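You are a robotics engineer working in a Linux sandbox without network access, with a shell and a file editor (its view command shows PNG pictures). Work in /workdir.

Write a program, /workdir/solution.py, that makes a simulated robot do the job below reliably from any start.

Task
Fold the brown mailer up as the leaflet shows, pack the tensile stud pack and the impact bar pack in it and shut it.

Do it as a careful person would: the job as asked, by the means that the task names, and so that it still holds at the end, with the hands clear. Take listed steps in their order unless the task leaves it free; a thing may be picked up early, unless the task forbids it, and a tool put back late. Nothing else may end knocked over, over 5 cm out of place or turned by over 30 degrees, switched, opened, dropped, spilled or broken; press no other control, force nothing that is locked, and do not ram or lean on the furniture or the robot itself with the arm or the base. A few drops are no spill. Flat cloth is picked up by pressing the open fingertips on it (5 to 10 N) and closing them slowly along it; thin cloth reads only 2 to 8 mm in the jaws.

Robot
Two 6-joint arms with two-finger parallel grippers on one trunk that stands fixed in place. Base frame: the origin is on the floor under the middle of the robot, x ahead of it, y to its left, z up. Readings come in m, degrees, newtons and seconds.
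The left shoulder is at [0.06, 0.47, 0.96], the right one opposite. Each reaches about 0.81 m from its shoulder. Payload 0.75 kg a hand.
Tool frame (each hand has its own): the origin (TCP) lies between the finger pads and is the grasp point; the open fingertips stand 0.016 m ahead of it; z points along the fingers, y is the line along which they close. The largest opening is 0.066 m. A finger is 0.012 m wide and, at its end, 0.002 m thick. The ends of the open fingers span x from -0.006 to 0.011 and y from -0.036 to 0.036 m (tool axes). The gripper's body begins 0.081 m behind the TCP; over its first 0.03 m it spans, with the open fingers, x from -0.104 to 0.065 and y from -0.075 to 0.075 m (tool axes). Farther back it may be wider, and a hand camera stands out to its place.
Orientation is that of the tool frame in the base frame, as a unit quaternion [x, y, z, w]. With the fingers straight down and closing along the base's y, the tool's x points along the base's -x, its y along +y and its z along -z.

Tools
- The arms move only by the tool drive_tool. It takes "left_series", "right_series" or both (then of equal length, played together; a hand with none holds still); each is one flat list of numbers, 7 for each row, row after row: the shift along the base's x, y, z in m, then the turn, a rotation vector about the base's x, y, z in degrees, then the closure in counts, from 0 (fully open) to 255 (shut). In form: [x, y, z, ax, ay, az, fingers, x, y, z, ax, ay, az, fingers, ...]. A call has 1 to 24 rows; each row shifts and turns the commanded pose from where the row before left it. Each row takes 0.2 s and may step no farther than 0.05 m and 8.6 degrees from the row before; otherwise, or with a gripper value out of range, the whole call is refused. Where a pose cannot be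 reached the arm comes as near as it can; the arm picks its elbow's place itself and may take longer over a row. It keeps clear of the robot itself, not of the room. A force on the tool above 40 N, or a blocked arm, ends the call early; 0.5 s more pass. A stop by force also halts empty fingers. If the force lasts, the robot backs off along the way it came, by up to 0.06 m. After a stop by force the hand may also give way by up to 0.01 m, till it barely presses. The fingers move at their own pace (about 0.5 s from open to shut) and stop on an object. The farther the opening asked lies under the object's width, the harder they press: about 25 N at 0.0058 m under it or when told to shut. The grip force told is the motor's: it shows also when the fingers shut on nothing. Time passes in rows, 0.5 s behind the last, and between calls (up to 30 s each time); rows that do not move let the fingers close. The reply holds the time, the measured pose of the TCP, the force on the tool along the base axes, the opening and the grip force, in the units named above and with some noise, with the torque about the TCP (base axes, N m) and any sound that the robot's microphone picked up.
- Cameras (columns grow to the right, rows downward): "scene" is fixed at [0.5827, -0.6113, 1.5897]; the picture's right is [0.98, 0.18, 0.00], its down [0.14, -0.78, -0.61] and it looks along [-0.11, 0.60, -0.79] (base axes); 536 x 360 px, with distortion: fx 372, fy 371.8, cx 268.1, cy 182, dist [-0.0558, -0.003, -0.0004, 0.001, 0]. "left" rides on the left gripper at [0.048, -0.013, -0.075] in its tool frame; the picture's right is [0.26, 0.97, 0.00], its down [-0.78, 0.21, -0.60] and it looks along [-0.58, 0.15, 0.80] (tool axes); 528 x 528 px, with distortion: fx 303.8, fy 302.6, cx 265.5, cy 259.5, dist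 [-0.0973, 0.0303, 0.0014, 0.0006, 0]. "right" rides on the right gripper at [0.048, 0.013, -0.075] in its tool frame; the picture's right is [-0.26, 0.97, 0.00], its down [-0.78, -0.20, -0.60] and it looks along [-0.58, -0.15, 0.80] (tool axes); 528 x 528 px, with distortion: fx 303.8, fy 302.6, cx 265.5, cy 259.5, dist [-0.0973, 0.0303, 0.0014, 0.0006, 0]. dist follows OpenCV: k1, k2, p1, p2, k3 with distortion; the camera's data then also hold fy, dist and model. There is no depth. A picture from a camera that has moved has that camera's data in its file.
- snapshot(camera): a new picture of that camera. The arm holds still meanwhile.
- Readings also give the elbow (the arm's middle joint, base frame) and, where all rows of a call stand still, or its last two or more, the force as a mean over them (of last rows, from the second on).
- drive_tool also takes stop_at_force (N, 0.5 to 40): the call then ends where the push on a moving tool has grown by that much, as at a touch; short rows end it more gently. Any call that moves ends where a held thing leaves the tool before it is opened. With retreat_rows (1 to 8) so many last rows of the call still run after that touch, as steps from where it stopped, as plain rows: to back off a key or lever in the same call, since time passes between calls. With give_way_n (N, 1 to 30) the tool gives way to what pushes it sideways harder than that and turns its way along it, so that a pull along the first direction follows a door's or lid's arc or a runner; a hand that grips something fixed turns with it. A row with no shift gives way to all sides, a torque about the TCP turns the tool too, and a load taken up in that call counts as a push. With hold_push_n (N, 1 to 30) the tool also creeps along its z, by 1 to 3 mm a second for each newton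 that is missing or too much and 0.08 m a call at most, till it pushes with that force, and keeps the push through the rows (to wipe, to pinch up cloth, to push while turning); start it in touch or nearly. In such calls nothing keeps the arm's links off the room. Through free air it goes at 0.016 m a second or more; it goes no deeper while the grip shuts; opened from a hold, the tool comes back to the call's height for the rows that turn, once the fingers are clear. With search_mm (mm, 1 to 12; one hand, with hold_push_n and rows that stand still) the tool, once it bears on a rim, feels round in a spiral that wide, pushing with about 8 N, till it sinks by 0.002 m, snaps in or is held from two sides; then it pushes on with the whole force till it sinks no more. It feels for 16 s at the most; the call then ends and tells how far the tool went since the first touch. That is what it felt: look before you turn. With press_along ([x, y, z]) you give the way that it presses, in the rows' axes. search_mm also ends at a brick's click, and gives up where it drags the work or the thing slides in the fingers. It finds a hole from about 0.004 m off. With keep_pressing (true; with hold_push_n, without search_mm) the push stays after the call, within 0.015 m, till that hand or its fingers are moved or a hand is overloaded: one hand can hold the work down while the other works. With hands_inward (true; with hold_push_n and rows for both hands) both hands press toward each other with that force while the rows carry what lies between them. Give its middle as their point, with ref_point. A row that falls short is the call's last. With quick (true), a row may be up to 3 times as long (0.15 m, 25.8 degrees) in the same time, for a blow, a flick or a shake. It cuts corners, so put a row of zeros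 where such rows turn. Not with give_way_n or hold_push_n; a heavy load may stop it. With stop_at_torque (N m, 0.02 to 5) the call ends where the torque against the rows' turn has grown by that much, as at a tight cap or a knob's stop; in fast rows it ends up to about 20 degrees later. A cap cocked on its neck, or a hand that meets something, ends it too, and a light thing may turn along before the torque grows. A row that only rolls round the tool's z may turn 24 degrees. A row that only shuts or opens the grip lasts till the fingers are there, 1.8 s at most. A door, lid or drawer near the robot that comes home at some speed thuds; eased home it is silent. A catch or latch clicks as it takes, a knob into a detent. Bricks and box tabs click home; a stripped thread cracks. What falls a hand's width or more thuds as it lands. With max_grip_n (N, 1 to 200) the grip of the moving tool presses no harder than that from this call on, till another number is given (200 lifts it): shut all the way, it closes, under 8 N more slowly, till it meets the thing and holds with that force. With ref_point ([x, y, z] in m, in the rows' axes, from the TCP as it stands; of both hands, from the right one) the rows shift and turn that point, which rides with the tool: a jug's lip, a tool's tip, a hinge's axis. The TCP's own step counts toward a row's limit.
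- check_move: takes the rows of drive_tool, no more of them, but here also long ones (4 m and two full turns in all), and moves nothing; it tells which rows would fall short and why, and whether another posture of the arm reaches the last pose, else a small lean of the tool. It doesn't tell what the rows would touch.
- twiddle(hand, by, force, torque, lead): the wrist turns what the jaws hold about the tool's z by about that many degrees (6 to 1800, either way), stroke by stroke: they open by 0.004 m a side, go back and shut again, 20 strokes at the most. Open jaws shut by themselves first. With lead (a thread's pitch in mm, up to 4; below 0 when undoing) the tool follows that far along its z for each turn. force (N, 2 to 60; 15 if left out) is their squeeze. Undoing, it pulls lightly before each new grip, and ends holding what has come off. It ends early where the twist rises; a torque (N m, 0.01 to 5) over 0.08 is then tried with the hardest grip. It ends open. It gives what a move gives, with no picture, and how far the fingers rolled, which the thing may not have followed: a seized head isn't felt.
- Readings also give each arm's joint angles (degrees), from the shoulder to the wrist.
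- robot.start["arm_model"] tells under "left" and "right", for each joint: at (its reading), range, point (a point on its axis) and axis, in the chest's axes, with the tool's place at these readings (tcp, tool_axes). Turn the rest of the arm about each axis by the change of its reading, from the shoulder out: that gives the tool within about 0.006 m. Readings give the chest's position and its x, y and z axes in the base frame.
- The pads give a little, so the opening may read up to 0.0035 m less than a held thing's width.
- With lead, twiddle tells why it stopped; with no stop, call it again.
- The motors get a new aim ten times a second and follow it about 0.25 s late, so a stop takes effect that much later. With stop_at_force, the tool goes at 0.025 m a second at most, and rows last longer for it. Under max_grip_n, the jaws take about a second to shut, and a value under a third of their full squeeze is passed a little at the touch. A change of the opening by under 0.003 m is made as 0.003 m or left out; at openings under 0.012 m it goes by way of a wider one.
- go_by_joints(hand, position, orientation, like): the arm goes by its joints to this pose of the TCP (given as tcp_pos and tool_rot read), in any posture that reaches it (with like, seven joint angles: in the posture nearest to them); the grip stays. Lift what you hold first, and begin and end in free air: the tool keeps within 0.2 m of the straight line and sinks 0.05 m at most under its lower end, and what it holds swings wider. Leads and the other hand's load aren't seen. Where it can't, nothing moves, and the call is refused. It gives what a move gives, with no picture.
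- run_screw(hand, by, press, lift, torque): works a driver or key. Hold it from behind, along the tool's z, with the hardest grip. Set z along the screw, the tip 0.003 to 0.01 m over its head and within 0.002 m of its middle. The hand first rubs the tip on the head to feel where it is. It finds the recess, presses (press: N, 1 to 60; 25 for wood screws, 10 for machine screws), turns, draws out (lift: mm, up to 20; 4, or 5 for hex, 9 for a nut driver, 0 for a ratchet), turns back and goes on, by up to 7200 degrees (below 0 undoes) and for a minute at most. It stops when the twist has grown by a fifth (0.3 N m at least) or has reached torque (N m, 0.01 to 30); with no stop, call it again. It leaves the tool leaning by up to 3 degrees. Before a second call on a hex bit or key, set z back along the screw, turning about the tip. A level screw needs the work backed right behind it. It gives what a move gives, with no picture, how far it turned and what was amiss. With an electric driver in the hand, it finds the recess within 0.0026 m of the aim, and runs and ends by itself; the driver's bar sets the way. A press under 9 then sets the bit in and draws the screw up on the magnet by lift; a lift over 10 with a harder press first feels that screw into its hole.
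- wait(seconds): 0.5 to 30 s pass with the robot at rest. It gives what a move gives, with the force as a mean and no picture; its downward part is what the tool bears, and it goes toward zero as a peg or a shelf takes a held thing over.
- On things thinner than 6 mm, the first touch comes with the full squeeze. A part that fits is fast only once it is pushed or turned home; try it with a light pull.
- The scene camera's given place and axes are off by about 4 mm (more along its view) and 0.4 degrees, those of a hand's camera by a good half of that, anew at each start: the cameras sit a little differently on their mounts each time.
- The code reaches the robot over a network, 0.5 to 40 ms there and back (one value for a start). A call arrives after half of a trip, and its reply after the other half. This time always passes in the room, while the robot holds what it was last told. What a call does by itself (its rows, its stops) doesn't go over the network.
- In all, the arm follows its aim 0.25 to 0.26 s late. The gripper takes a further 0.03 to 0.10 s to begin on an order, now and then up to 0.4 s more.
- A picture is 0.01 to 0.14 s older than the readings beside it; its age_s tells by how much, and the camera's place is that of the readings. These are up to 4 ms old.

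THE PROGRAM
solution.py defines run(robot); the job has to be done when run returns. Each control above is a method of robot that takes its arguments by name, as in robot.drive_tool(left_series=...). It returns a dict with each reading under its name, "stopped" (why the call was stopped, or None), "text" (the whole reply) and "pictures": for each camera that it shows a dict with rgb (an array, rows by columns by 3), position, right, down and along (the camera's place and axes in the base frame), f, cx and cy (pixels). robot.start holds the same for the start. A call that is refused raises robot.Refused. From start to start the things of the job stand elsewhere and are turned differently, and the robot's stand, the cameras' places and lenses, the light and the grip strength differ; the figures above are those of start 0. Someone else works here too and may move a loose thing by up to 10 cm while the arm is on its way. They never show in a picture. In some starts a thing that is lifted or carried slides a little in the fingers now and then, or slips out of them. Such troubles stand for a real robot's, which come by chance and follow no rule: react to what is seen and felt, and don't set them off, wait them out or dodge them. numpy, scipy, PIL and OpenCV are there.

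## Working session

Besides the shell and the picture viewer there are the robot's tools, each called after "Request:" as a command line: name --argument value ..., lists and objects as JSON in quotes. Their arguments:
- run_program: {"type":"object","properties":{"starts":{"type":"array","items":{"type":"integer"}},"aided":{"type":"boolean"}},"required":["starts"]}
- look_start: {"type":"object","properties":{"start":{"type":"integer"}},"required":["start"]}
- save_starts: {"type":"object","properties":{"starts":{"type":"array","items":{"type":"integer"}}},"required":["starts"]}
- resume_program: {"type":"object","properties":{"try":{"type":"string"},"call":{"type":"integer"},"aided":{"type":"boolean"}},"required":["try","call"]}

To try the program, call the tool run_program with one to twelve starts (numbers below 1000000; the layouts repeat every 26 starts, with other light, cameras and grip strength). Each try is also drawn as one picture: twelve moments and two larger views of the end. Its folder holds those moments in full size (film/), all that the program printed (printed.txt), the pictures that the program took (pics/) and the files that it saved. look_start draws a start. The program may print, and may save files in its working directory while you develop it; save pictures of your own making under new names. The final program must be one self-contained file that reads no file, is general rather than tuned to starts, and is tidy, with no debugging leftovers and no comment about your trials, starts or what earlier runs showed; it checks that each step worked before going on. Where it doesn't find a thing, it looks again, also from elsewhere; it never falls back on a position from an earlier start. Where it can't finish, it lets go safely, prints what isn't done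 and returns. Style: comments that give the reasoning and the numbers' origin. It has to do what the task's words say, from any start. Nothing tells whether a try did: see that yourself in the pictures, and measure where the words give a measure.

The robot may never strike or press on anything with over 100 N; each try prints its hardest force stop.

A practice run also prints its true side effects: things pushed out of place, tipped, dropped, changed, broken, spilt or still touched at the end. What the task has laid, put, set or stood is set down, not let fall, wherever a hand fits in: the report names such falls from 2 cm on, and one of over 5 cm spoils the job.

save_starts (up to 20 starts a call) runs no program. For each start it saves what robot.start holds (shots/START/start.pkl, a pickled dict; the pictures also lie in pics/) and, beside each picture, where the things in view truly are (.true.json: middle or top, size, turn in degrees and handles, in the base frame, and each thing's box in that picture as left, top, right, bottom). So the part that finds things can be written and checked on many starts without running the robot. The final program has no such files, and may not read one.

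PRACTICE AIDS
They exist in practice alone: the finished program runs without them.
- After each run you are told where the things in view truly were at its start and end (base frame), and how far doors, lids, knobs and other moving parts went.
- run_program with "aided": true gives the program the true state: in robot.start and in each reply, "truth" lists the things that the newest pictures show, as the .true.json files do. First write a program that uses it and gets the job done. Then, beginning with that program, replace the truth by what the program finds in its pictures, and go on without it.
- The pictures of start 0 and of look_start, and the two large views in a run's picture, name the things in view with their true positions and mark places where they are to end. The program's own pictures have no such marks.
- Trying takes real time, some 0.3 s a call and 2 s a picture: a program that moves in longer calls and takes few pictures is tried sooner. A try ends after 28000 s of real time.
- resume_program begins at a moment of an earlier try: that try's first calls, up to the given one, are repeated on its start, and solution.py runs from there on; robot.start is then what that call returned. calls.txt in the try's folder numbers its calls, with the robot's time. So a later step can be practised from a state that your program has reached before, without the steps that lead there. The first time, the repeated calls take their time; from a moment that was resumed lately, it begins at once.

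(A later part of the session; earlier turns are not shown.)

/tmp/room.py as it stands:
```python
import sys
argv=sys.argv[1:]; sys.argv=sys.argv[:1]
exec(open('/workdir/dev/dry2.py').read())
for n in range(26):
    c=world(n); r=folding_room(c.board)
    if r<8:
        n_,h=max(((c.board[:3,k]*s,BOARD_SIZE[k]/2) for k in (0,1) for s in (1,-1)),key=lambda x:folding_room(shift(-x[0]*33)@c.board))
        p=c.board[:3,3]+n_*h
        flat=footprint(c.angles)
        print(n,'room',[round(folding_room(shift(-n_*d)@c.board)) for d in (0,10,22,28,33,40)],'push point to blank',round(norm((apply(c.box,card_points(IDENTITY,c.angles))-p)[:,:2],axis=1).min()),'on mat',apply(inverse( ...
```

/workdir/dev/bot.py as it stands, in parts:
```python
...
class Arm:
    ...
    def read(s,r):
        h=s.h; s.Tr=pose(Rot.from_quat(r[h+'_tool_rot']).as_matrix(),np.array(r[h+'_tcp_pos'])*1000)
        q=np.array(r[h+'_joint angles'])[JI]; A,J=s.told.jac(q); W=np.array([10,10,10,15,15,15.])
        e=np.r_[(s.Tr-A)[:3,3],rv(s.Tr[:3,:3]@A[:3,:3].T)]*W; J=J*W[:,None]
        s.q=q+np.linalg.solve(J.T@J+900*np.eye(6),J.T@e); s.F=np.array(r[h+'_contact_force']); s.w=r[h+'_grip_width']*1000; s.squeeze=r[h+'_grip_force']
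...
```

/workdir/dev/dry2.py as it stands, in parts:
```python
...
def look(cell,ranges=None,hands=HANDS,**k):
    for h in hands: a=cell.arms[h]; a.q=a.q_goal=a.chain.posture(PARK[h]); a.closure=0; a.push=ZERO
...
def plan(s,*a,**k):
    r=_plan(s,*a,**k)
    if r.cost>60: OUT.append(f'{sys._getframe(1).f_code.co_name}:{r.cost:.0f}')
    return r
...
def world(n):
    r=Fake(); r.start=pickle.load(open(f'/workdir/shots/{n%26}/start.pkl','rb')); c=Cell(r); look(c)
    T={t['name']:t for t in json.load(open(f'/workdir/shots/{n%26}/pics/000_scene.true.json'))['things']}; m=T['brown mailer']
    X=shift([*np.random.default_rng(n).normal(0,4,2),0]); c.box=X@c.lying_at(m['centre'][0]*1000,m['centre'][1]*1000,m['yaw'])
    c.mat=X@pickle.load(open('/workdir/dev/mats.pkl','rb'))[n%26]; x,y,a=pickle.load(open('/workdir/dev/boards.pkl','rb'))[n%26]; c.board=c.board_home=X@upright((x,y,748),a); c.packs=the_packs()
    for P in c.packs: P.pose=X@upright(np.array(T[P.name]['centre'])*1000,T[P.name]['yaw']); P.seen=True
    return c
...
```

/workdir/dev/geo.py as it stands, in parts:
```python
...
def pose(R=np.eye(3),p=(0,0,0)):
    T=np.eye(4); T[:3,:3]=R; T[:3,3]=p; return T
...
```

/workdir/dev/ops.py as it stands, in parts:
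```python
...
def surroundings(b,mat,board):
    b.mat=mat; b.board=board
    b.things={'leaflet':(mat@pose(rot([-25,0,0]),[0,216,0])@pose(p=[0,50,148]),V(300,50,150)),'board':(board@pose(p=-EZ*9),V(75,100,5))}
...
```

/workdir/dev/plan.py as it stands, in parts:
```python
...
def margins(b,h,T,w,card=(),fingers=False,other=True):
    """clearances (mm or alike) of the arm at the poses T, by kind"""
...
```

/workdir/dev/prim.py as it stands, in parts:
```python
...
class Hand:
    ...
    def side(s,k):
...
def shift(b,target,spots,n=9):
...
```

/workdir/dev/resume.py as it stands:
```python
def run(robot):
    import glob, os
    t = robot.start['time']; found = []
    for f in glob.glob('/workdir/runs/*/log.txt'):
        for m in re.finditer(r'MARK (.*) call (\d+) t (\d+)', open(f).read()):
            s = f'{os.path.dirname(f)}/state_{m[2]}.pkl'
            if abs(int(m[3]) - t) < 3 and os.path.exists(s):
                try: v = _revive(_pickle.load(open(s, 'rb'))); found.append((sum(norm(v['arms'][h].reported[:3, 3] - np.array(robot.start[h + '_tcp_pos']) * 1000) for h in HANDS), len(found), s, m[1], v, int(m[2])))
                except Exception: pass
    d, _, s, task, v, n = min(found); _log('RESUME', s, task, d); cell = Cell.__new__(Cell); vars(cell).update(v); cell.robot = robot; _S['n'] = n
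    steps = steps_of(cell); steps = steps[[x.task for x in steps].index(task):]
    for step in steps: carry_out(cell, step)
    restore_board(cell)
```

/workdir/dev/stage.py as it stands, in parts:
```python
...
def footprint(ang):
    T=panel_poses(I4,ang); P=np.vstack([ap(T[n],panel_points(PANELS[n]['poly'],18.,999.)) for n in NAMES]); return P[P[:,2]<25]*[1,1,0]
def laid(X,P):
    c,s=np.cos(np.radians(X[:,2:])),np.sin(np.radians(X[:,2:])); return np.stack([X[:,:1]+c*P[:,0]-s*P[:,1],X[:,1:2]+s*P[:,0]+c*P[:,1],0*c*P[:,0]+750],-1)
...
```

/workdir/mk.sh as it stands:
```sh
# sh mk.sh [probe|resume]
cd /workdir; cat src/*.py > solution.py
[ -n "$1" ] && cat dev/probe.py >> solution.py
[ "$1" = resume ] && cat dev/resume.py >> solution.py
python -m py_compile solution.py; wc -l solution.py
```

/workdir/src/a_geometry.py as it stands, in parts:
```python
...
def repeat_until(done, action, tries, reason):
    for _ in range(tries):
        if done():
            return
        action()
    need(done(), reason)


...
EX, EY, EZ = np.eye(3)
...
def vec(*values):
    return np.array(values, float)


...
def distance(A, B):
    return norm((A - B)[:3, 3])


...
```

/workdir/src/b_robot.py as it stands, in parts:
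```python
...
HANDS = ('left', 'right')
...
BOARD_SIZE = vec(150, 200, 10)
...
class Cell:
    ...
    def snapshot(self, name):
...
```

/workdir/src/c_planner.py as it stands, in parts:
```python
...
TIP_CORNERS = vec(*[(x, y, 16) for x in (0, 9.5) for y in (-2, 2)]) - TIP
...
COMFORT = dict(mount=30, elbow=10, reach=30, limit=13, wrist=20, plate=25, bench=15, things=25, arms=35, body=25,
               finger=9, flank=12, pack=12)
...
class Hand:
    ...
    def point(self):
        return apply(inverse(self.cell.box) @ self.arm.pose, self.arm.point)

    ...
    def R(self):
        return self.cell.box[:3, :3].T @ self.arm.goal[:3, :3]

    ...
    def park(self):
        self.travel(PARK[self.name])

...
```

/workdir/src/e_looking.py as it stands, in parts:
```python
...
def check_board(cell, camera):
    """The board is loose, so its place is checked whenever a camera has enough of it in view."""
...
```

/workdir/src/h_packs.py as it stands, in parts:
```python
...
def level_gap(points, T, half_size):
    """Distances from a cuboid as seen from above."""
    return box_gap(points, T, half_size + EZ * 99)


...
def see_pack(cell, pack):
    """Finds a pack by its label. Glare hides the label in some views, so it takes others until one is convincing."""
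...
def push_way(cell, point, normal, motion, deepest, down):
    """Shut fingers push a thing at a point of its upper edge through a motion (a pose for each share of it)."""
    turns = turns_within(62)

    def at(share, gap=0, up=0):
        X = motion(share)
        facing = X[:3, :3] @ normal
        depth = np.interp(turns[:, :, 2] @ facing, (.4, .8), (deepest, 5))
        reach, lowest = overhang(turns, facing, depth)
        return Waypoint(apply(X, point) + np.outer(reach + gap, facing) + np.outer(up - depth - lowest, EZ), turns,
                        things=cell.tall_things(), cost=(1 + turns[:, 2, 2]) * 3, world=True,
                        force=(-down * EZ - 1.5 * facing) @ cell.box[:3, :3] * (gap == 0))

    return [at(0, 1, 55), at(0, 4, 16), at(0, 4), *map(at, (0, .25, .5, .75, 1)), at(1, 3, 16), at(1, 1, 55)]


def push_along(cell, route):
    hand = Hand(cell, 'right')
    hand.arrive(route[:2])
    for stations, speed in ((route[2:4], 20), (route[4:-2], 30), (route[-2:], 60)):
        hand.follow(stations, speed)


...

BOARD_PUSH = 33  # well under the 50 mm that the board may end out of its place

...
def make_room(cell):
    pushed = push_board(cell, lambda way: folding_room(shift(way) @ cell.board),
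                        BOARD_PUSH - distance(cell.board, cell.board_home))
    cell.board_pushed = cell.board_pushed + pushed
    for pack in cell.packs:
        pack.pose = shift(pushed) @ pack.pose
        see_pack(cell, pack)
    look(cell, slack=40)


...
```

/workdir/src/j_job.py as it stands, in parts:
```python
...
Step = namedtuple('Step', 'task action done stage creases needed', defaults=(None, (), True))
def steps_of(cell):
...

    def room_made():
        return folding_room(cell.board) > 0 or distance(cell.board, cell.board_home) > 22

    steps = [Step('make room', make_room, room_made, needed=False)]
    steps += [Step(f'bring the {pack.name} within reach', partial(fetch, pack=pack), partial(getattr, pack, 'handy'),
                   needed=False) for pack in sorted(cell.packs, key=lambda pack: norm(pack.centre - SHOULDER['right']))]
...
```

```bash
cd /workdir && sed -i 's/apply(c.box,card_points(IDENTITY,c.angles))/apply(c.box,flat)/' /tmp/room.py && OMP_NUM_THREADS=1 python /tmp/room.py; sed -n 70,295p src/a_geometry.py
```

```text
3 room [8, 17, 26, 30, 34, 39] push point to blank 22 on mat [ 259. -104.    8.]
5 room [2, 4, 16, 20, 22, 22] push point to blank 89 on mat [308.   1.   8.]
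13 room [-3, 4, 14, 20, 24, 30] push point to blank 121 on mat [ 361. -171.    8.]
16 room [-20, -15, -8, -6, -1, -1] push point to blank 117 on mat [ 369. -181.    8.]
18 room [-34, -24, -12, -6, -1, 6] push point to blank 26 on mat [265. -18.   8.]
24 room [-18, -8, 4, 10, 15, 22] push point to blank 62 on mat [ 278. -111.    8.]

def vec(*values):
    return np.array(values, float)


def unit(v):
    return np.asarray(v, float) / norm(v)


def sin(degrees):
    return np.sin(np.radians(degrees))


def cos(degrees):
    return np.cos(np.radians(degrees))


def wrap(angle, span):
    return (angle + span / 2) % span - span / 2


def outside(value, low=-np.inf, high=np.inf):
    """By how much a value lies outside a range."""
    return np.maximum(np.maximum(low - value, value - high), 0)


def grid(*ranges):
    return np.stack(np.meshgrid(*[np.arange(*r) for r in ranges]), -1).reshape(-1, len(ranges)).astype(float)


def rot(turn):
    return Rotation.from_rotvec(np.radians(turn)).as_matrix()


def rotvec(R):
    return np.degrees(Rotation.from_matrix(R).as_rotvec())


def spin(axis, angles):
    """Rotation matrices about one axis for a whole array of angles."""
    K = np.cross(np.eye(3), axis)
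    return np.eye(3) + sin(angles)[..., None, None] * K + (1 - cos(angles))[..., None, None] * (K @ K)


def nearest_rotation(M):
    U, _, V = np.linalg.svd(M)
    return U @ V


def frame(z, y):
    """The orientation with this z axis whose y axis comes closest to y."""
    z = unit(z)
    y = unit(y - z * np.dot(y, z))
    return np.column_stack([np.cross(y, z), y, z])


def pose(R, position):
    T = np.eye(4)
    T[:3, :3], T[:3, 3] = R, position
    return T


def poses(R, positions):
    T = np.tile(IDENTITY, (*R.shape[:-2], 1, 1))
    T[..., :3, :3], T[..., :3, 3] = R, positions
    return T


def shift(offset):
    return pose(np.eye(3), offset)


def upright(position, yaw):
    return pose(rot(EZ * yaw), position)


def about(point, turn):
    R = rot(turn)
    return pose(R, point - R @ np.asarray(point, float))


def inverse(T):
    return pose(T[:3, :3].T, -T[:3, :3].T @ T[:3, 3])


def apply(T, points):
    return np.asarray(points, float) @ T[:3, :3].T + T[:3, 3]


def difference(A, B):
    """The shift and the turn that lead from pose A to pose B, as six numbers."""
    return np.r_[(B - A)[:3, 3], rotvec(B[:3, :3] @ A[:3, :3].T)]


def between(A, B, share):
    step = share * difference(A, B)
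    return pose(rot(step[3:]) @ A[:3, :3], A[:3, 3] + step[:3])


def distance(A, B):
    return norm((A - B)[:3, 3])


def yaw_of(T):
    return np.degrees(np.arctan2(T[1, 0], T[0, 0]))


def heading(azimuth):
    return vec(cos(azimuth), sin(azimuth), 0)


def arc(centre, radius, angle, out, off=0.):
    """A point of a flap that lies along `out` when flat and is raised by `angle`; `off` leads out of its underside."""
    return centre + radius * (cos(angle) * out + sin(angle) * EZ) + off * (sin(angle) * out - cos(angle) * EZ)


def box_gap(points, T, half_size):
    """Signed distances of points from a cuboid."""
    d = abs((points - T[:3, 3]) @ T[:3, :3]) - half_size
    return norm(np.maximum(d, 0), axis=-1) + np.minimum(d.max(-1), 0)


def rectangle(size):
    return vec((-1, -1), (1, -1), (1, 1), (-1, 1)) * size[:2] / 2


# ----------------------------------------------------------------------------------------------------------------------
# The mailer. All sizes are measured on the flat blank, in the box frame; a crease's angle is 0 when it lies flat.
# ----------------------------------------------------------------------------------------------------------------------

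SKIN = 1.4  # half the card's thickness: the model's panels are mid-planes
BASE_X, BASE_Y = 98.3, 61.5  # half the base panel
EAR_X, TOP_X, INNER_X, SIDE_END = 94.9, 157.4, 164.1, 221.7  # creases of a side, and its free edge
FRONT_END, LID_Y, TUCK_Y = 120.4, 120.6, 240.1  # free edge of the front wall; creases of the lid and the tuck flap
WALL_HEIGHT = 59.1

Panel = namedtuple('Panel', 'parent crease axis outline')


class Side:
    """The left or right end of the mailer, with its panels' names and the hand that folds it."""

    def __init__(self, hand, sign):
        self.hand, self.sign, self.out = hand, sign, sign * EX
        self.front_ear, self.back_ear, self.wing = hand + ' front ear', hand + ' back ear', hand + ' wing'
        self.ears = (self.back_ear, self.front_ear)
        self.walls = self.outer, self.top, self.inner = hand + ' outer wall', hand + ' wall top', hand + ' inner wall'
        # The double wall's three creases when it is rolled in, and when it has sprung open again.
        self.rolled = dict(zip(self.walls, (90., 81., 99.)))
        self.sprung = dict(zip(self.walls, (50., 55., 48.)))


LEFT, RIGHT = SIDES = Side('left', -1), Side('right', 1)


def blank_panels():
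    def panel(parent, crease, out, outline):
        return Panel(parent, vec(*crease, 0), np.cross(vec(*out, 0), EZ), np.array(outline, float))

    def mirrored(half):
        return half + [(-x, y) for x, y in half[::-1]]

    front = [(95.3, -BASE_Y), (95.3, -FRONT_END), (10.5, -FRONT_END), (9.1, -115.2), (5.3, -111.3)]
    tuck = [(82.5, TUCK_Y), (82.5, 270.6), (80.8, 279), (76.1, 286.2), (68.9, 290.9), (60.5, 292.6)]
    ear = vec((EAR_X, 64.3), (149, 64.3), (152.5, 68), (152.5, 102.5), (128, 116.5), (EAR_X, 118.7))
    outer = vec((BASE_X, -63), (TOP_X, -63), (TOP_X, 63), (BASE_X, 63))
    top = vec((TOP_X, -59.7), (INNER_X, -59.7), (INNER_X, 59.7), (TOP_X, 59.7))
    inner = vec((INNER_X, -59.7), (SIDE_END, -56.5), (SIDE_END, 56.5), (INNER_X, 59.7))
    wing = vec((87, 123), (100, 125), (110, 131.5), (120, 142.5), (130, 157.5), (137.2, 173), (137.2, 215.8),
               (87, 233.7))
    panels = {'base': panel(None, (0, 0), (1, 0), mirrored([(BASE_X, -BASE_Y), (BASE_X, BASE_Y)])),
              'front': panel('base', (0, -BASE_Y), (0, -1), mirrored(front)),
              'back': panel('base', (0, BASE_Y), (0, 1), mirrored([(95.3, BASE_Y), (95.3, LID_Y)])),
              'lid': panel('back', (0, LID_Y), (0, 1), mirrored([(87.3, LID_Y), (87.3, TUCK_Y)])),
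              'tuck': panel('lid', (0, TUCK_Y), (0, 1), mirrored(tuck))}
    for side in SIDES:
        for name, parent, x, outline in ((side.front_ear, 'front', EAR_X, ear * (1, -1)),
                                         (side.back_ear, 'back', EAR_X, ear), (side.outer, 'base', BASE_X, outer),
                                         (side.top, side.outer, TOP_X, top), (side.inner, side.top, INNER_X, inner),
                                         (side.wing, 'lid', 87, wing)):
            panels[name] = panel(parent, (side.sign * x, 0), (side.sign, 0), outline * (side.sign, 1))
    return panels


PANELS = blank_panels()
CREASES = tuple(PANELS)[1:]  # each crease has the name of the panel that it carries
EARS = RIGHT.ears + LEFT.ears
WINGS = (LEFT.wing, RIGHT.wing)
COVER = ('back', 'lid', 'tuck') + WINGS
SLOTS = [vec((89.6, 19.6), (93.7, 19.6), (93.7, 44.8), (89.6, 44.8)) * (sx, sy) for sx in (-1, 1) for sy in (-1, 1)]


def panel_poses(angles, box=IDENTITY):
    T = {'base': box}
    for name in CREASES:
        panel = PANELS[name]
        T[name] = T[panel.parent] @ about(panel.crease, panel.axis * angles.get(name, 0.))
    return T


def outer_face(angles, name, x, y, gap=0.):
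    """Where the blank's point (x, y) on a panel's outer face has got to, and the direction that folds the panel."""
    T = panel_poses(angles)[name]
    return apply(T, (x, y, -SKIN - gap)), T[:3, 2]


def fill_points(outline, rim_step=7., inner_step=16.):
    """Points along a polygon's rim and, more sparsely, inside it."""
    points = [a + (b - a) * u for a, b in zip(outline, np.roll(outline, -1, 0))
              for u in np.arange(0, 1, 1 / np.ceil(norm(b - a) / rim_step))]
    low, high = outline.min(0) + inner_step / 2, outline.max(0)
    points += [(x, y) for x in np.arange(low[0], high[0], inner_step) for y in np.arange(low[1], high[1], inner_step)
               if cv2.pointPolygonTest(outline.astype(np.float32), (x, y), True) > 4]
    return np.c_[points, np.zeros(len(points))]


PANEL_POINTS = {name: fill_points(panel.outline) for name, panel in PANELS.items()}


def card_points(box, angles, names=CREASES):
    """Points on those parts of these panels that stand off the bench and so can be in a hand's way."""
    T = panel_poses(angles)
    points = np.vstack([np.zeros((0, 3))] + [apply(T[name], PANEL_POINTS[name]) for name in names])
    return apply(box, points[points[:, 2] > 4])
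```

```bash
cd /workdir && python - <<'E'
p='src/h_packs.py'; s=open(p).read()
s=s.replace("""                        force=(-down * EZ - 1.5 * facing) @ cell.box[:3, :3] * (gap == 0))
""","""                        force=-(down * EZ * (up == 0) + 1.5 * facing * (gap == 0)) @ cell.box[:3, :3])
""")
s=s.replace("""    \"\"\"Shut fingers push a thing at a point of its upper edge through a motion (a pose for each share of it).\"\"\"
""","""    \"\"\"Shut fingers push a thing at a point of its upper edge through a motion (a pose for each share of it). They reach
    up to `deepest` under that edge, and bear down with `down` newtons so that they don't ride up over it.\"\"\"
""")
i=s.index("BOARD_PUSH = 33")
s=s[:i]+'''BOARD_PUSH = 35  # well under the 50 mm that the board may end out of its place


def folding_room(board):
    """How far the board stays from the mailer's open sides at the places where it is folded."""
    places = vec((345, 185, -62), (360, 70, -86))
    return level_gap(laid(places, *footprint(dict(back=85, front=85))), board, BOARD_SIZE / 2).min()


def room_made(cell):
    return folding_room(cell.board) > 0 or distance(cell.board, cell.board_home) > BOARD_PUSH - 7


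def push_board(cell, merit, far, down=3):
    """Pushes the board by the middle of that side whose shift has most merit. The board is 10 mm thick and the hand
    may come to rest 5 mm too high, so the fingertips go nearly down to the bench."""
    normal, half = max(((cell.board[:3, k] * sign, BOARD_SIZE[k] / 2) for k in (0, 1) for sign in (1, -1)),
                       key=lambda side: merit(-side[0] * far))
    Hand(cell, 'left').park()
    edge = cell.board[:3, 3] + normal * half
    way = push_way(cell, edge, normal, lambda share: shift(-normal * far * share), 7.5, down)
    push_along(cell, Hand(cell, 'right').plan(way, most_turn=15, extra=[pack.cloud for pack in cell.packs]))
    for thing in cell.packs:
        thing.pose = shift(-normal * far) @ thing.pose
    cell.board = shift(-normal * far) @ cell.board


def make_room(cell):
    downs = iter((3, 5, 7))

    def push():
        before = cell.board
        push_board(cell, lambda way: folding_room(shift(way) @ before),
                   BOARD_PUSH - distance(before, cell.board_home), next(downs))
        for pack in cell.packs:
            see_pack(cell, pack)
        cell.board_pushed = cell.board_pushed + (cell.board - before)[:3, 3]
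        look(cell, slack=40)

    repeat_until(partial(room_made, cell), push, 3, 'the board does not move')


def restore_board(cell):
    """Undoes the push that made room, if the board has since got near the limit."""
    for name in HANDS:
        Hand(cell, name).park()
    check_board(cell, cell.snapshot('scene'))
    if cell.board_pushed.any() and distance(cell.board, cell.board_home) > 43:
        push_board(cell, lambda way: -way @ cell.board_pushed, min(norm(cell.board_pushed), BOARD_PUSH))
        Hand(cell, 'right').park()


'''
s=s.replace("""    for thing in cell.packs:
        thing.pose = shift(-normal * far) @ thing.pose
""","")
s=s.replace("""        for pack in cell.packs:
            see_pack(cell, pack)
        cell.board_pushed""","""        pushed = shift((cell.board - before)[:3, 3])
        for pack in cell.packs:
            pack.pose = pushed @ pack.pose
            see_pack(cell, pack)  # this also shows where the board has truly got to
        cell.board_pushed""")
open(p,'w').write(s)
p='src/j_job.py'; s=open(p).read()
s=s.replace("""    def room_made():
        return folding_room(cell.board) > 0 or distance(cell.board, cell.board_home) > 22

    steps = [Step('make room', make_room, room_made, needed=False)]
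""","""    steps = [Step('make room', make_room, partial(room_made, cell), needed=False)]
""")
open(p,'w').write(s)
E
tail -c 300 old/src12/h_packs.py | cat -A | tail -4; tail -c 200 src/h_packs.py | cat -A | tail -4; sh mk.sh probe; awk 'length>120' src/*.py
(OMP_NUM_THREADS=1 python dev/dry2.py 18 44 70 > /tmp/d1.txt 2>&1 &  OMP_NUM_THREADS=1 python dev/dry2.py 16 24 13 > /tmp/d2.txt 2>&1; wait); sleep 45; cat /tmp/d1.txt /tmp/d2.txt
```

```text
        push_board(cell, lambda way: -way @ cell.board_pushed, norm(cell.board_pushed))$
        Hand(cell, 'right').park()$
$
$
        push_board(cell, lambda way: -way @ cell.board_pushed, min(norm(cell.board_pushed), BOARD_PUSH))$
        Hand(cell, 'right').park()$
$
$
3627 solution.py
18 ok 87 push_board:89 room1 aside-i1 in-i7 aside-t1 in-t33 roll_side:69 in-t36 in-i8
44 ok 68 push_board:96 room4 aside-i1 in-i8 aside-t2 in-t29 roll_side:60 roll_side:75 in-t33 in-i8
70 ok 75 push_board:89 room2 aside-i1 in-i7 aside-t1 in-t33 roll_side:72 in-t39 in-i8
16 ok 90 room-1 aside-t2 in-t33 nudge-i21 aside-i2 in-i10 roll_side:69 aside-t0 in-t31 in-i14
24 ok 77 room17 aside-i8 in-i18 nudge-t63 aside-t9 in-t31 roll_side:72 in-t38 in-i18
13 ok 66 room26 in-i7 aside-t0 in-t29 roll_side:71 in-t29 in-i8
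```

```bash
cd /workdir && cat > /tmp/room2.py <<'E'
import sys
sys.argv=sys.argv[:1]
exec(open('/workdir/dev/dry2.py').read())
np.set_printoptions(suppress=True,precision=1,linewidth=200)
def push_along(c,route):
    for s in route:
        w=s.waypoint; near,card=w.surroundings(c,[p.cloud for p in c.packs])
        f,q,_=margins(c,'right',s.pose[None],**near,**card)
        low=(s.R@TIP_CORNERS.T)[2].min()+s.point[2]-c.board[2,3]
        print('  z',s.R[:,2].round(2),'low',round(low,1),'q',q[0],{k:round(float(v[0])) for k,v in f.items() if v[0]<COMFORT[k]*.6})
for n in (18,16,24,5,3):
    c=world(n); print(n)
    push_board(c,lambda way:folding_room(shift(way)@c.board),35)
E
OMP_NUM_THREADS=1 python /tmp/room2.py
```

```text
18
  z [ 0.4  0.2 -0.9] low 47.5 q [ 57.2  49.6  64.  -22.3  46.6 -35.2] {}
  z [ 0.4  0.2 -0.9] low 8.5 q [ 57.6  53.6  64.2 -24.1  42.8 -32.5] {}
  z [ 0.4  0.2 -0.9] low -7.5 q [ 57.6  55.4  64.  -24.8  41.4 -31.5] {}
  z [ 0.4  0.2 -0.9] low -7.5 q [ 57.1  55.4  64.1 -24.7  41.2 -32. ] {}
  z [ 0.6 -0.  -0.8] low -7.5 q [ 61.   59.6  59.2 -42.   50.3 -19.6] {}
  z [ 0.6 -0.  -0.8] low -7.5 q [ 60.1  59.3  59.7 -42.1  49.6 -20.1] {'finger': 0}
  z [ 0.5 -0.  -0.9] low -7.5 q [ 56.7  60.7  53.2 -28.   54.  -34. ] {'finger': -5}
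  z [ 0.5 -0.  -0.9] low -7.5 q [ 55.8  60.5  53.5 -27.9  53.5 -34.8] {'finger': -5}
  z [ 0.5 -0.  -0.9] low 8.5 q [ 56.1  58.8  53.7 -27.5  54.9 -35.4] {'finger': -3}
  z [ 0.5 -0.  -0.9] low 47.5 q [ 55.9  55.   53.4 -26.2  58.5 -37.8] {}
16
  z [ 0.3  0.1 -0.9] low 47.5 q [51.1 52.6 55.1 -7.7 55.7 -5.5] {}
  z [ 0.3  0.1 -0.9] low 8.5 q [51.4 56.3 55.8 -8.3 51.5 -4.4] {}
  z [ 0.3  0.1 -0.9] low -7.5 q [51.4 57.9 55.7 -8.5 49.9 -4.1] {}
  z [ 0.3  0.1 -0.9] low -7.5 q [51.  57.8 55.9 -8.3 49.7 -4.6] {}
  z [ 0.3  0.1 -0.9] low -7.5 q [50.1 57.7 56.2 -8.  49.4 -5.6] {}
  z [ 0.3  0.1 -0.9] low -7.5 q [48.9 57.5 56.5 -7.6 49.2  8. ] {'finger': 5}
  z [ 0.3  0.1 -0.9] low -7.5 q [48.  57.4 56.7 -7.3 49.   6.9] {'finger': 5}
  z [ 0.3  0.1 -0.9] low -7.5 q [47.1 57.4 56.8 -6.9 48.8  5.9] {'finger': 5}
  z [ 0.3  0.1 -0.9] low 8.5 q [47.4 55.7 56.8 -6.9 50.5  6. ] {}
  z [ 0.3  0.1 -0.9] low 47.5 q [47.2 52.1 56.  -6.4 54.8  5.1] {}
24
  z [ 0.3  0.3 -0.9] low 47.5 q [  51.9   49.4   64.5   -8.5   39.8 -137.9] {}
  z [ 0.3  0.3 -0.9] low 8.5 q [  52.3   53.3   65.    -9.6   35.5 -136.3] {}
  z [ 0.3  0.3 -0.9] low -7.5 q [  52.3   55.1   64.8  -10.    34.  -135.8] {}
  z [ 0.3  0.3 -0.9] low -7.5 q [  51.8   55.3   64.5   -9.6   34.1 -136.5] {}
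  z [ 0.3  0.3 -0.9] low -7.5 q [  50.9   55.6   63.7   -8.8   34.3 -138. ] {}
  z [ 0.3  0.3 -0.9] low -7.5 q [  50.    56.    62.9   -8.    34.6 -139.5] {}
  z [ 0.3  0.3 -0.9] low -7.5 q [  49.1   56.4   62.    -7.3   35.  -140.9] {}
  z [ 0.4  0.2 -0.9] low -7.5 q [  51.5   59.6   55.5  -20.3   43.1 -131.4] {}
  z [ 0.4  0.2 -0.9] low 8.5 q [  51.8   57.7   56.1  -20.    44.5 -131.7] {}
  z [ 0.4  0.2 -0.9] low 47.5 q [  51.6   54.    55.6  -18.5   48.4 -133.8] {}
5
  z [ 0.6  0.3 -0.7] low 47.5 q [ 47.   56.4  57.9 -34.4  26.9 102.5] {}
  z [ 0.6  0.3 -0.7] low 8.5 q [ 47.2  61.4  55.8 -38.2  24.7 106.8] {'limit': 8, 'body': 8}
  z [ 0.5  0.3 -0.8] low -7.5 q [ 45.3  66.4  44.5 -15.5  35.1  85.2] {'reach': 13, 'limit': 3, 'body': 6}
  z [ 0.5  0.3 -0.8] low -7.5 q [ 45.   65.4  46.5 -15.7  34.1  85.3] {'reach': 17, 'limit': 4, 'body': 7}
  z [ 0.5  0.3 -0.8] low -7.5 q [ 44.5  63.4  50.6 -16.1  31.9  85.5] {'limit': 6, 'body': 7}
  z [ 0.5  0.3 -0.8] low -7.5 q [ 44.1  62.2  53.4 -16.4  30.3 100.7] {'limit': 7, 'finger': 3, 'body': 5}
  z [ 0.3  0.3 -0.9] low -7.5 q [41.2 66.  42.2 -0.7 44.8 86.6] {'reach': 10, 'limit': 3, 'finger': 3}
  z [ 0.3  0.3 -0.9] low -7.5 q [40.7 63.9 46.5 -0.4 42.6 85.8] {'reach': 16, 'limit': 5, 'finger': -1}
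  z [ 0.5  0.3 -0.8] low 8.5 q [ 43.2  57.7  59.4 -16.1  28.6  99.9] {}
  z [ 0.5  0.3 -0.8] low 47.5 q [ 43.   53.2  60.3 -14.4  32.1  97.8] {}
3
  z [ 0.6  0.1 -0.8] low 47.5 q [ 52.4  50.2  65.8 -34.3  39.2 104.5] {}
  z [ 0.6  0.1 -0.8] low 8.5 q [ 52.7  54.5  65.5 -37.5  36.1 108.7] {}
  z [ 0.6  0.1 -0.8] low -7.5 q [ 52.7  56.4  65.1 -38.8  35.  110.3] {}
  z [ 0.6  0.1 -0.8] low -7.5 q [ 52.3  56.3  65.4 -38.7  34.7 110. ] {}
  z [ 0.6  0.1 -0.8] low -7.5 q [ 51.4  56.1  65.8 -38.5  34.  109.1] {}
  z [ 0.6 -0.  -0.8] low -7.5 q [ 52.8  60.7  55.9 -39.6  47.2 106.2] {}
  z [ 0.6 -0.  -0.8] low -7.5 q [ 52.   60.5  56.4 -39.6  46.4 105.6] {'finger': 3}
  z [ 0.5 -0.  -0.9] low -7.5 q [ 48.9  63.3  47.2 -25.   53.7  91. ] {'reach': 18, 'limit': 6, 'finger': 2}
  z [ 0.4  0.2 -0.9] low 8.5 q [ 46.5  56.2  58.4 -17.5  42.2  87.1] {}
  z [ 0.4  0.2 -0.9] low 47.5 q [ 46.3  52.4  58.1 -16.1  46.2  85.1] {}
```

```bash
cd /workdir && python - <<'E'
p='src/h_packs.py'; s=open(p).read()
a=s.index("    Hand(cell, 'left').park()\n    edge = cell.board")
b=s.index("def make_room")
s=s[:a]+'''    Hand(cell, 'left').park()
    step = -normal * far
    way = push_way(cell, cell.board[:3, 3] + normal * half, normal, lambda share: shift(step * share), 7.5, down)
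    # The packs ride on the board, so a hand that keeps its orientation is as near to them at the end as all along.
    push_along(cell, Hand(cell, 'right').plan(way, rigid=True, extra=[pack.cloud + step for pack in cell.packs]))
    cell.board = shift(step) @ cell.board


'''+s[b:]
open(p,'w').write(s)
E
sed -i 's/\[p.cloud for p in c.packs\]/[p.cloud+route[-3].point-route[3].point for p in c.packs]/; s/(18,16,24,5,3)/(18,16,24,5,3,13)/' /tmp/room2.py; OMP_NUM_THREADS=1 python /tmp/room2.py | awk 'NF<3 || NR%11==4 || NR%11==9'; sed -n '/^def push_board/,$p' src/h_packs.py
```

```text
18
  z [ 0.3  0.1 -0.9] low -7.5 q [  54.3   56.8   58.6   -9.8   48.4 -150.2] {}
  z [ 0.3  0.1 -0.9] low -7.5 q [  50.3   56.9   58.4   -8.3   48.  -155.1] {}
16
  z [ 0.3  0.1 -0.9] low -7.5 q [  51.8   56.6   59.1   -8.9   47.9 -123.2] {}
  z [ 0.3  0.1 -0.9] low -7.5 q [  47.7   56.    60.2   -7.5   46.8 -128. ] {}
24
  z [ 0.3  0.3 -0.9] low -7.5 q [  52.1   55.1   65.    -9.8   33.8 -151.1] {}
  z [ 0.3  0.3 -0.9] low -7.5 q [  48.1   56.9   61.2   -6.3   35.3 -157.7] {}
5
  z [ 0.5  0.3 -0.8] low -7.5 q [  46.2   67.    43.9  -16.6   35.3 -138.1] {'reach': 12, 'limit': 2, 'body': 14}
  z [ 0.5  0.3 -0.8] low -7.5 q [  43.8   59.1   60.5  -18.4   26.4 -137.2] {'body': 14}
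3
  z [ 0.3  0.3 -0.9] low -7.5 q [  47.9   55.9   63.2   -6.4   34.3 -112.7] {}
  z [ 0.3  0.3 -0.9] low -7.5 q [  43.8   55.7   63.4   -3.2   33.9 -119. ] {}
13
  z [ 0.  0. -1.] low -7.5 q [31.8 40.9 88.7  0.  50.4 31.7] {}
  z [ 0.  0. -1.] low -7.5 q [31.4 47.1 76.   0.  56.9 31.3] {}
def push_board(cell, merit, far, down=3):
    """Pushes the board by the middle of that side whose shift has most merit. The board is 10 mm thick and the hand
    may come to rest 5 mm too high, so the fingertips go nearly down to the bench."""
    normal, half = max(((cell.board[:3, k] * sign, BOARD_SIZE[k] / 2) for k in (0, 1) for sign in (1, -1)),
                       key=lambda side: merit(-side[0] * far))
    Hand(cell, 'left').park()
    step = -normal * far
    way = push_way(cell, cell.board[:3, 3] + normal * half, normal, lambda share: shift(step * share), 7.5, down)
    # The packs ride on the board, so a hand that keeps its orientation is as near to them at the end as all along.
    push_along(cell, Hand(cell, 'right').plan(way, rigid=True, extra=[pack.cloud + step for pack in cell.packs]))
    cell.board = shift(step) @ cell.board


def make_room(cell):
    downs = iter((3, 5, 7))

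    def push():
        before = cell.board
        push_board(cell, lambda way: folding_room(shift(way) @ before),
                   BOARD_PUSH - distance(before, cell.board_home), next(downs))
        pushed = shift((cell.board - before)[:3, 3])
        for pack in cell.packs:
            pack.pose = pushed @ pack.pose
            see_pack(cell, pack)  # this also shows where the board has truly got to
        cell.board_pushed = cell.board_pushed + (cell.board - before)[:3, 3]
        look(cell, slack=40)

    repeat_until(partial(room_made, cell), push, 3, 'the board does not move')


def restore_board(cell):
    """Undoes the push that made room, if the board has since got near the limit."""
    for name in HANDS:
        Hand(cell, name).park()
    check_board(cell, cell.snapshot('scene'))
    if cell.board_pushed.any() and distance(cell.board, cell.board_home) > 43:
        push_board(cell, lambda way: -way @ cell.board_pushed, min(norm(cell.board_pushed), BOARD_PUSH))
        Hand(cell, 'right').park()
```

```bash
cd /workdir && sh mk.sh probe
```

```text
3628 solution.py
```

Request:
run_program --starts '[226,252,202,203,204,205,206,207,211,212,213,224]' --aided false

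```text
start 226: the program ran to its end; ended at 2441 s after 1253 calls; force stops 0; side effects: none; picture: runs/116_start226/film.png
truly, at the start (base frame, m): brown mailer middle [0.246, 0.156, 0.741], turned -45.0 degrees; tensile stud pack middle [0.561, -0.071, 0.756], turned -127.0 degrees; brown mailer inside top [0.249, 0.159, 0.743], turned -45.0 degrees; impact bar pack middle [0.484, -0.013, 0.756], turned -127.0 degrees; brown mailer back wall middle [0.31, 0.221, 0.741], turned to -0.0 degrees (shut 90.0, open 0.0); brown mailer lid middle [0.373, 0.284, 0.741], turned to -0.0 degrees (shut 90.0, open 0.0); brown mailer right lid wing middle [0.451, 0.208, 0.741], turned to 0.0 degrees (shut 90.0, open 0.0); brown mailer right back ear middle [0.396, 0.134, 0.741], turned to 0.0 degrees (shut 90.0, open 0.0); brown mailer tuck flap middle [0.434, 0.345, 0.741], turned to -0.0 degrees (shut 90.0, open 0.0); brown mailer left lid wing middle [0.297, 0.362, 0.741], turned to 0.0 degrees (shut 90.0, open 0.0); brown mailer right outer wall middle [0.337, 0.066, 0.741], turned to 0.0 degrees (shut 90.0, open 0.0); brown mailer left back ear middle [0.223, 0.306, 0.741], turned to 0.0 degrees (shut 90.0, open 0.0); brown mailer right wall top middle [0.36, 0.043, 0.741], turned to 0.0 degrees (shut 90.0, open 0.0); brown mailer right inner wall middle [0.383, 0.02, 0.741], turned to 0.0 degrees (shut 90.0, open 0.0); brown mailer left outer wall middle [0.155, 0.246, 0.741], turned to 0.0 degrees (shut 90.0, open 0.0); brown mailer right front ear middle [0.27, 0.006, 0.741], turned to -0.0 degrees (shut 90.0, open 0.0)
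truly, at the end (base frame, m): brown mailer left wall top middle [0.344, 0.153, 0.801], turned to 80.4 degrees (shut 90.0, open 0.0); brown mailer left outer wall middle [0.344, 0.156, 0.771], turned to 89.6 degrees (shut 90.0, open 0.0); brown mailer left lid wing middle [0.345, 0.145, 0.776], turned to 89.0 degrees (shut 90.0, open 0.0); brown mailer left inner wall middle [0.345, 0.149, 0.773], turned to 98.8 degrees (shut 90.0, open 0.0); brown mailer lid middle [0.353, 0.058, 0.798], turned to 91.0 degrees (shut 90.0, open 0.0); brown mailer right wall top middle [0.361, -0.037, 0.801], turned to 80.3 degrees (shut 90.0, open 0.0); brown mailer front wall middle [0.291, 0.053, 0.771], turned to 89.1 degrees (shut 90.0, open 0.0); brown mailer back wall middle [0.413, 0.063, 0.771], turned to 91.3 degrees (shut 90.0, open 0.0); brown mailer tuck flap middle [0.294, 0.053, 0.77], turned to 88.6 degrees (shut 90.0, open 0.0); mailer leaflet middle [0.574, 0.489, 0.873], turned -33.0 degrees; brown mailer right outer wall middle [0.361, -0.04, 0.771], turned to 89.6 degrees (shut 90.0, open 0.0); brown mailer right inner wall middle [0.361, -0.033, 0.773], turned to 99.0 degrees (shut 90.0, open 0.0); dispatch board middle [0.551, -0.039, 0.744], turned -131.0 degrees
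truly, parts that move: brown mailer back wall turns from 90 (shut) to 0 (open) degrees: -0 at the start, -0 to 144.3 on the way, 91.3 at the end; brown mailer lid turns from 90 (shut) to 0 (open) degrees: -0 at the start, -60.9 to 91 on the way, 91 at the end; brown mailer right lid wing turns from 90 (shut) to 0 (open) degrees: 0 at the start, 0 to 92 on the way, 88.9 at the end; brown mailer right back ear turns from 90 (shut) to 0 (open) degrees: 0 at the start, -22.4 to 150.2 on the way, 89.6 at the end; brown mailer tuck flap turns from 90 (shut) to 0 (open) degrees: -0 at the start, -0 to 120.2 on the way, 88.6 at the end; brown mailer left lid wing turns from 90 (shut) to 0 (open) degrees: 0 at the start, -0.5 to 93.8 on the way, 89 at the end; brown mailer right outer wall turns from 90 (shut) to 0 (open) degrees: 0 at the start, -4.9 to 90.4 on the way, 89.6 at the end; brown mailer left back ear turns from 90 (shut) to 0 (open) degrees: 0 at the start, -22.4 to 153.6 on the way, 89.6 at the end
The mailer is folded, packed and shut.

start 252: the program ran to its end; ended at 1268 s after 740 calls; force stops 0; side effects: none; picture: runs/116_start252/film.png
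truly, at the start (base frame, m): brown mailer middle [0.246, 0.156, 0.741], turned -45.0 degrees; tensile stud pack middle [0.561, -0.071, 0.756], turned -127.0 degrees; brown mailer inside top [0.249, 0.159, 0.743], turned -45.0 degrees; impact bar pack middle [0.484, -0.013, 0.756], turned -127.0 degrees; brown mailer tuck flap middle [0.434, 0.345, 0.741], turned to -0.0 degrees (shut 90.0, open 0.0); mailer leaflet middle [0.574, 0.489, 0.873], turned -33.0 degrees; brown mailer lid middle [0.373, 0.284, 0.741], turned to -0.0 degrees (shut 90.0, open 0.0); brown mailer left lid wing middle [0.297, 0.362, 0.741], turned to 0.0 degrees (shut 90.0, open 0.0); brown mailer right lid wing middle [0.451, 0.208, 0.741], turned to 0.0 degrees (shut 90.0, open 0.0); brown mailer right front ear middle [0.27, 0.006, 0.741], turned to -0.0 degrees (shut 90.0, open 0.0); brown mailer back wall middle [0.31, 0.221, 0.741], turned to -0.0 degrees (shut 90.0, open 0.0); brown mailer right inner wall middle [0.383, 0.02, 0.741], turned to 0.0 degrees (shut 90.0, open 0.0); brown mailer right wall top middle [0.36, 0.043, 0.741], turned to 0.0 degrees (shut 90.0, open 0.0); brown mailer left back ear middle [0.223, 0.306, 0.741], turned to 0.0 degrees (shut 90.0, open 0.0); brown mailer right outer wall middle [0.337, 0.066, 0.741], turned to 0.0 degrees (shut 90.0, open 0.0); brown mailer right back ear middle [0.396, 0.134, 0.741], turned to 0.0 degrees (shut 90.0, open 0.0)
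truly, at the end (base frame, m): brown mailer middle [0.259, 0.161, 0.742], turned -79.0 degrees; tensile stud pack middle [0.605, -0.235, 0.748], turned -120.0 degrees; brown mailer inside top [0.263, 0.161, 0.743], turned -79.0 degrees; impact bar pack middle [0.533, -0.203, 0.748], turned 180.0 degrees; dispatch board middle [0.547, -0.061, 0.744], turned -127.0 degrees; brown mailer right inner wall middle [0.296, -0.029, 0.742], turned to -0.0 degrees (shut 90.0, open 0.0); brown mailer right back ear middle [0.37, 0.058, 0.742], turned to 0.0 degrees (shut 90.0, open 0.0); brown mailer right wall top middle [0.29, 0.003, 0.742], turned to 0.2 degrees (shut 90.0, open 0.0); brown mailer right lid wing middle [0.458, 0.089, 0.742], turned to 0.0 degrees (shut 90.0, open 0.0); brown mailer right outer wall middle [0.283, 0.035, 0.741], turned to -0.0 degrees (shut 90.0, open 0.0); brown mailer right front ear middle [0.194, 0.023, 0.742], turned to 0.0 degrees (shut 90.0, open 0.0); brown mailer left lid wing middle [0.416, 0.302, 0.742], turned to 0.0 degrees (shut 90.0, open 0.0); brown mailer left back ear middle [0.323, 0.298, 0.742], turned to 0.0 degrees (shut 90.0, open 0.0); brown mailer back wall middle [0.348, 0.178, 0.742], turned to -0.0 degrees (shut 90.0, open 0.0); brown mailer lid middle [0.436, 0.195, 0.742], turned to 0.0 degrees (shut 90.0, open 0.0); brown mailer left outer wall middle [0.234, 0.286, 0.741], turned to -0.0 degrees (shut 90.0, open 0.0)
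truly, parts that move: brown mailer tuck flap turns from 90 (shut) to 0 (open) degrees: -0 at the start, -0 to -0 on the way, -0 at the end; brown mailer lid turns from 90 (shut) to 0 (open) degrees: -0 at the start, -0 to -0 on the way, 0 at the end; brown mailer left lid wing turns from 90 (shut) to 0 (open) degrees: 0 at the start, 0 to 0 on the way, 0 at the end; brown mailer right lid wing turns from 90 (shut) to 0 (open) degrees: 0 at the start, 0 to 0 on the way, 0 at the end; brown mailer right front ear turns from 90 (shut) to 0 (open) degrees: -0 at the start, -0 to -0 on the way, 0 at the end; brown mailer back wall turns from 90 (shut) to 0 (open) degrees: -0 at the start, -0 to -0 on the way, -0 at the end; brown mailer right inner wall turns from 90 (shut) to 0 (open) degrees: 0 at the start, 0 to 0 on the way, -0 at the end; brown mailer right wall top turns from 90 (shut) to 0 (open) degrees: 0 at the start, 0 to 0.2 on the way, 0.2 at the end
Stopped: there is no room at the front wall. Not done: loosen the front wall; raise the back wall; raise the front wall; fold the right ears in; fold the left ears in; roll the right wall in; roll the left wall in; pack the tensile stud pack; pack the impact bar pack; fold the wings in; tuck the flap in; shut the lid.

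start 202: the program ran to its end; ended at 1600 s after 811 calls; force stops 0; side effects: none; picture: runs/116_start202/film.png
truly, at the start (base frame, m): brown mailer middle [0.328, 0.115, 0.741], turned -16.0 degrees; tensile stud pack middle [0.526, -0.177, 0.756], turned 137.0 degrees; brown mailer inside top [0.329, 0.119, 0.743], turned -16.0 degrees; impact bar pack middle [0.591, -0.106, 0.756], turned 137.0 degrees; brown mailer back wall middle [0.352, 0.203, 0.741], turned to -0.0 degrees (shut 90.0, open 0.0); brown mailer front wall middle [0.304, 0.027, 0.741], turned to 0.0 degrees (shut 90.0, open 0.0); brown mailer right outer wall middle [0.451, 0.081, 0.741], turned to 0.0 degrees (shut 90.0, open 0.0); brown mailer left outer wall middle [0.205, 0.149, 0.741], turned to 0.0 degrees (shut 90.0, open 0.0); brown mailer right back ear middle [0.47, 0.169, 0.741], turned to 0.0 degrees (shut 90.0, open 0.0); brown mailer left back ear middle [0.234, 0.234, 0.741], turned to 0.0 degrees (shut 90.0, open 0.0); brown mailer right front ear middle [0.422, -0.004, 0.741], turned to -0.0 degrees (shut 90.0, open 0.0); brown mailer right wall top middle [0.483, 0.072, 0.741], turned to 0.0 degrees (shut 90.0, open 0.0); brown mailer left front ear middle [0.186, 0.061, 0.741], turned to -0.0 degrees (shut 90.0, open 0.0); brown mailer left wall top middle [0.173, 0.158, 0.741], turned to 0.0 degrees (shut 90.0, open 0.0); brown mailer lid middle [0.376, 0.289, 0.741], turned to -0.0 degrees (shut 90.0, open 0.0); brown mailer right inner wall middle [0.514, 0.063, 0.741], turned to 0.0 degrees (shut 90.0, open 0.0)
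truly, at the end (base frame, m): brown mailer left wall top middle [0.364, 0.162, 0.801], turned to 80.2 degrees (shut 90.0, open 0.0); brown mailer left outer wall middle [0.364, 0.165, 0.771], turned to 89.6 degrees (shut 90.0, open 0.0); brown mailer left lid wing middle [0.365, 0.154, 0.776], turned to 89.0 degrees (shut 90.0, open 0.0); brown mailer left inner wall middle [0.364, 0.158, 0.773], turned to 99.0 degrees (shut 90.0, open 0.0); brown mailer lid middle [0.371, 0.067, 0.798], turned to 91.0 degrees (shut 90.0, open 0.0); brown mailer front wall middle [0.309, 0.063, 0.771], turned to 89.2 degrees (shut 90.0, open 0.0); brown mailer back wall middle [0.431, 0.071, 0.771], turned to 91.2 degrees (shut 90.0, open 0.0); brown mailer right wall top middle [0.377, -0.028, 0.801], turned to 87.0 degrees (shut 90.0, open 0.0); brown mailer right outer wall middle [0.377, -0.031, 0.771], turned to 89.5 degrees (shut 90.0, open 0.0); brown mailer right inner wall middle [0.376, -0.024, 0.772], turned to 92.3 degrees (shut 90.0, open 0.0); mailer leaflet middle [0.637, 0.464, 0.873], turned -32.0 degrees; dispatch board middle [0.558, -0.142, 0.744], turned 137.0 degrees
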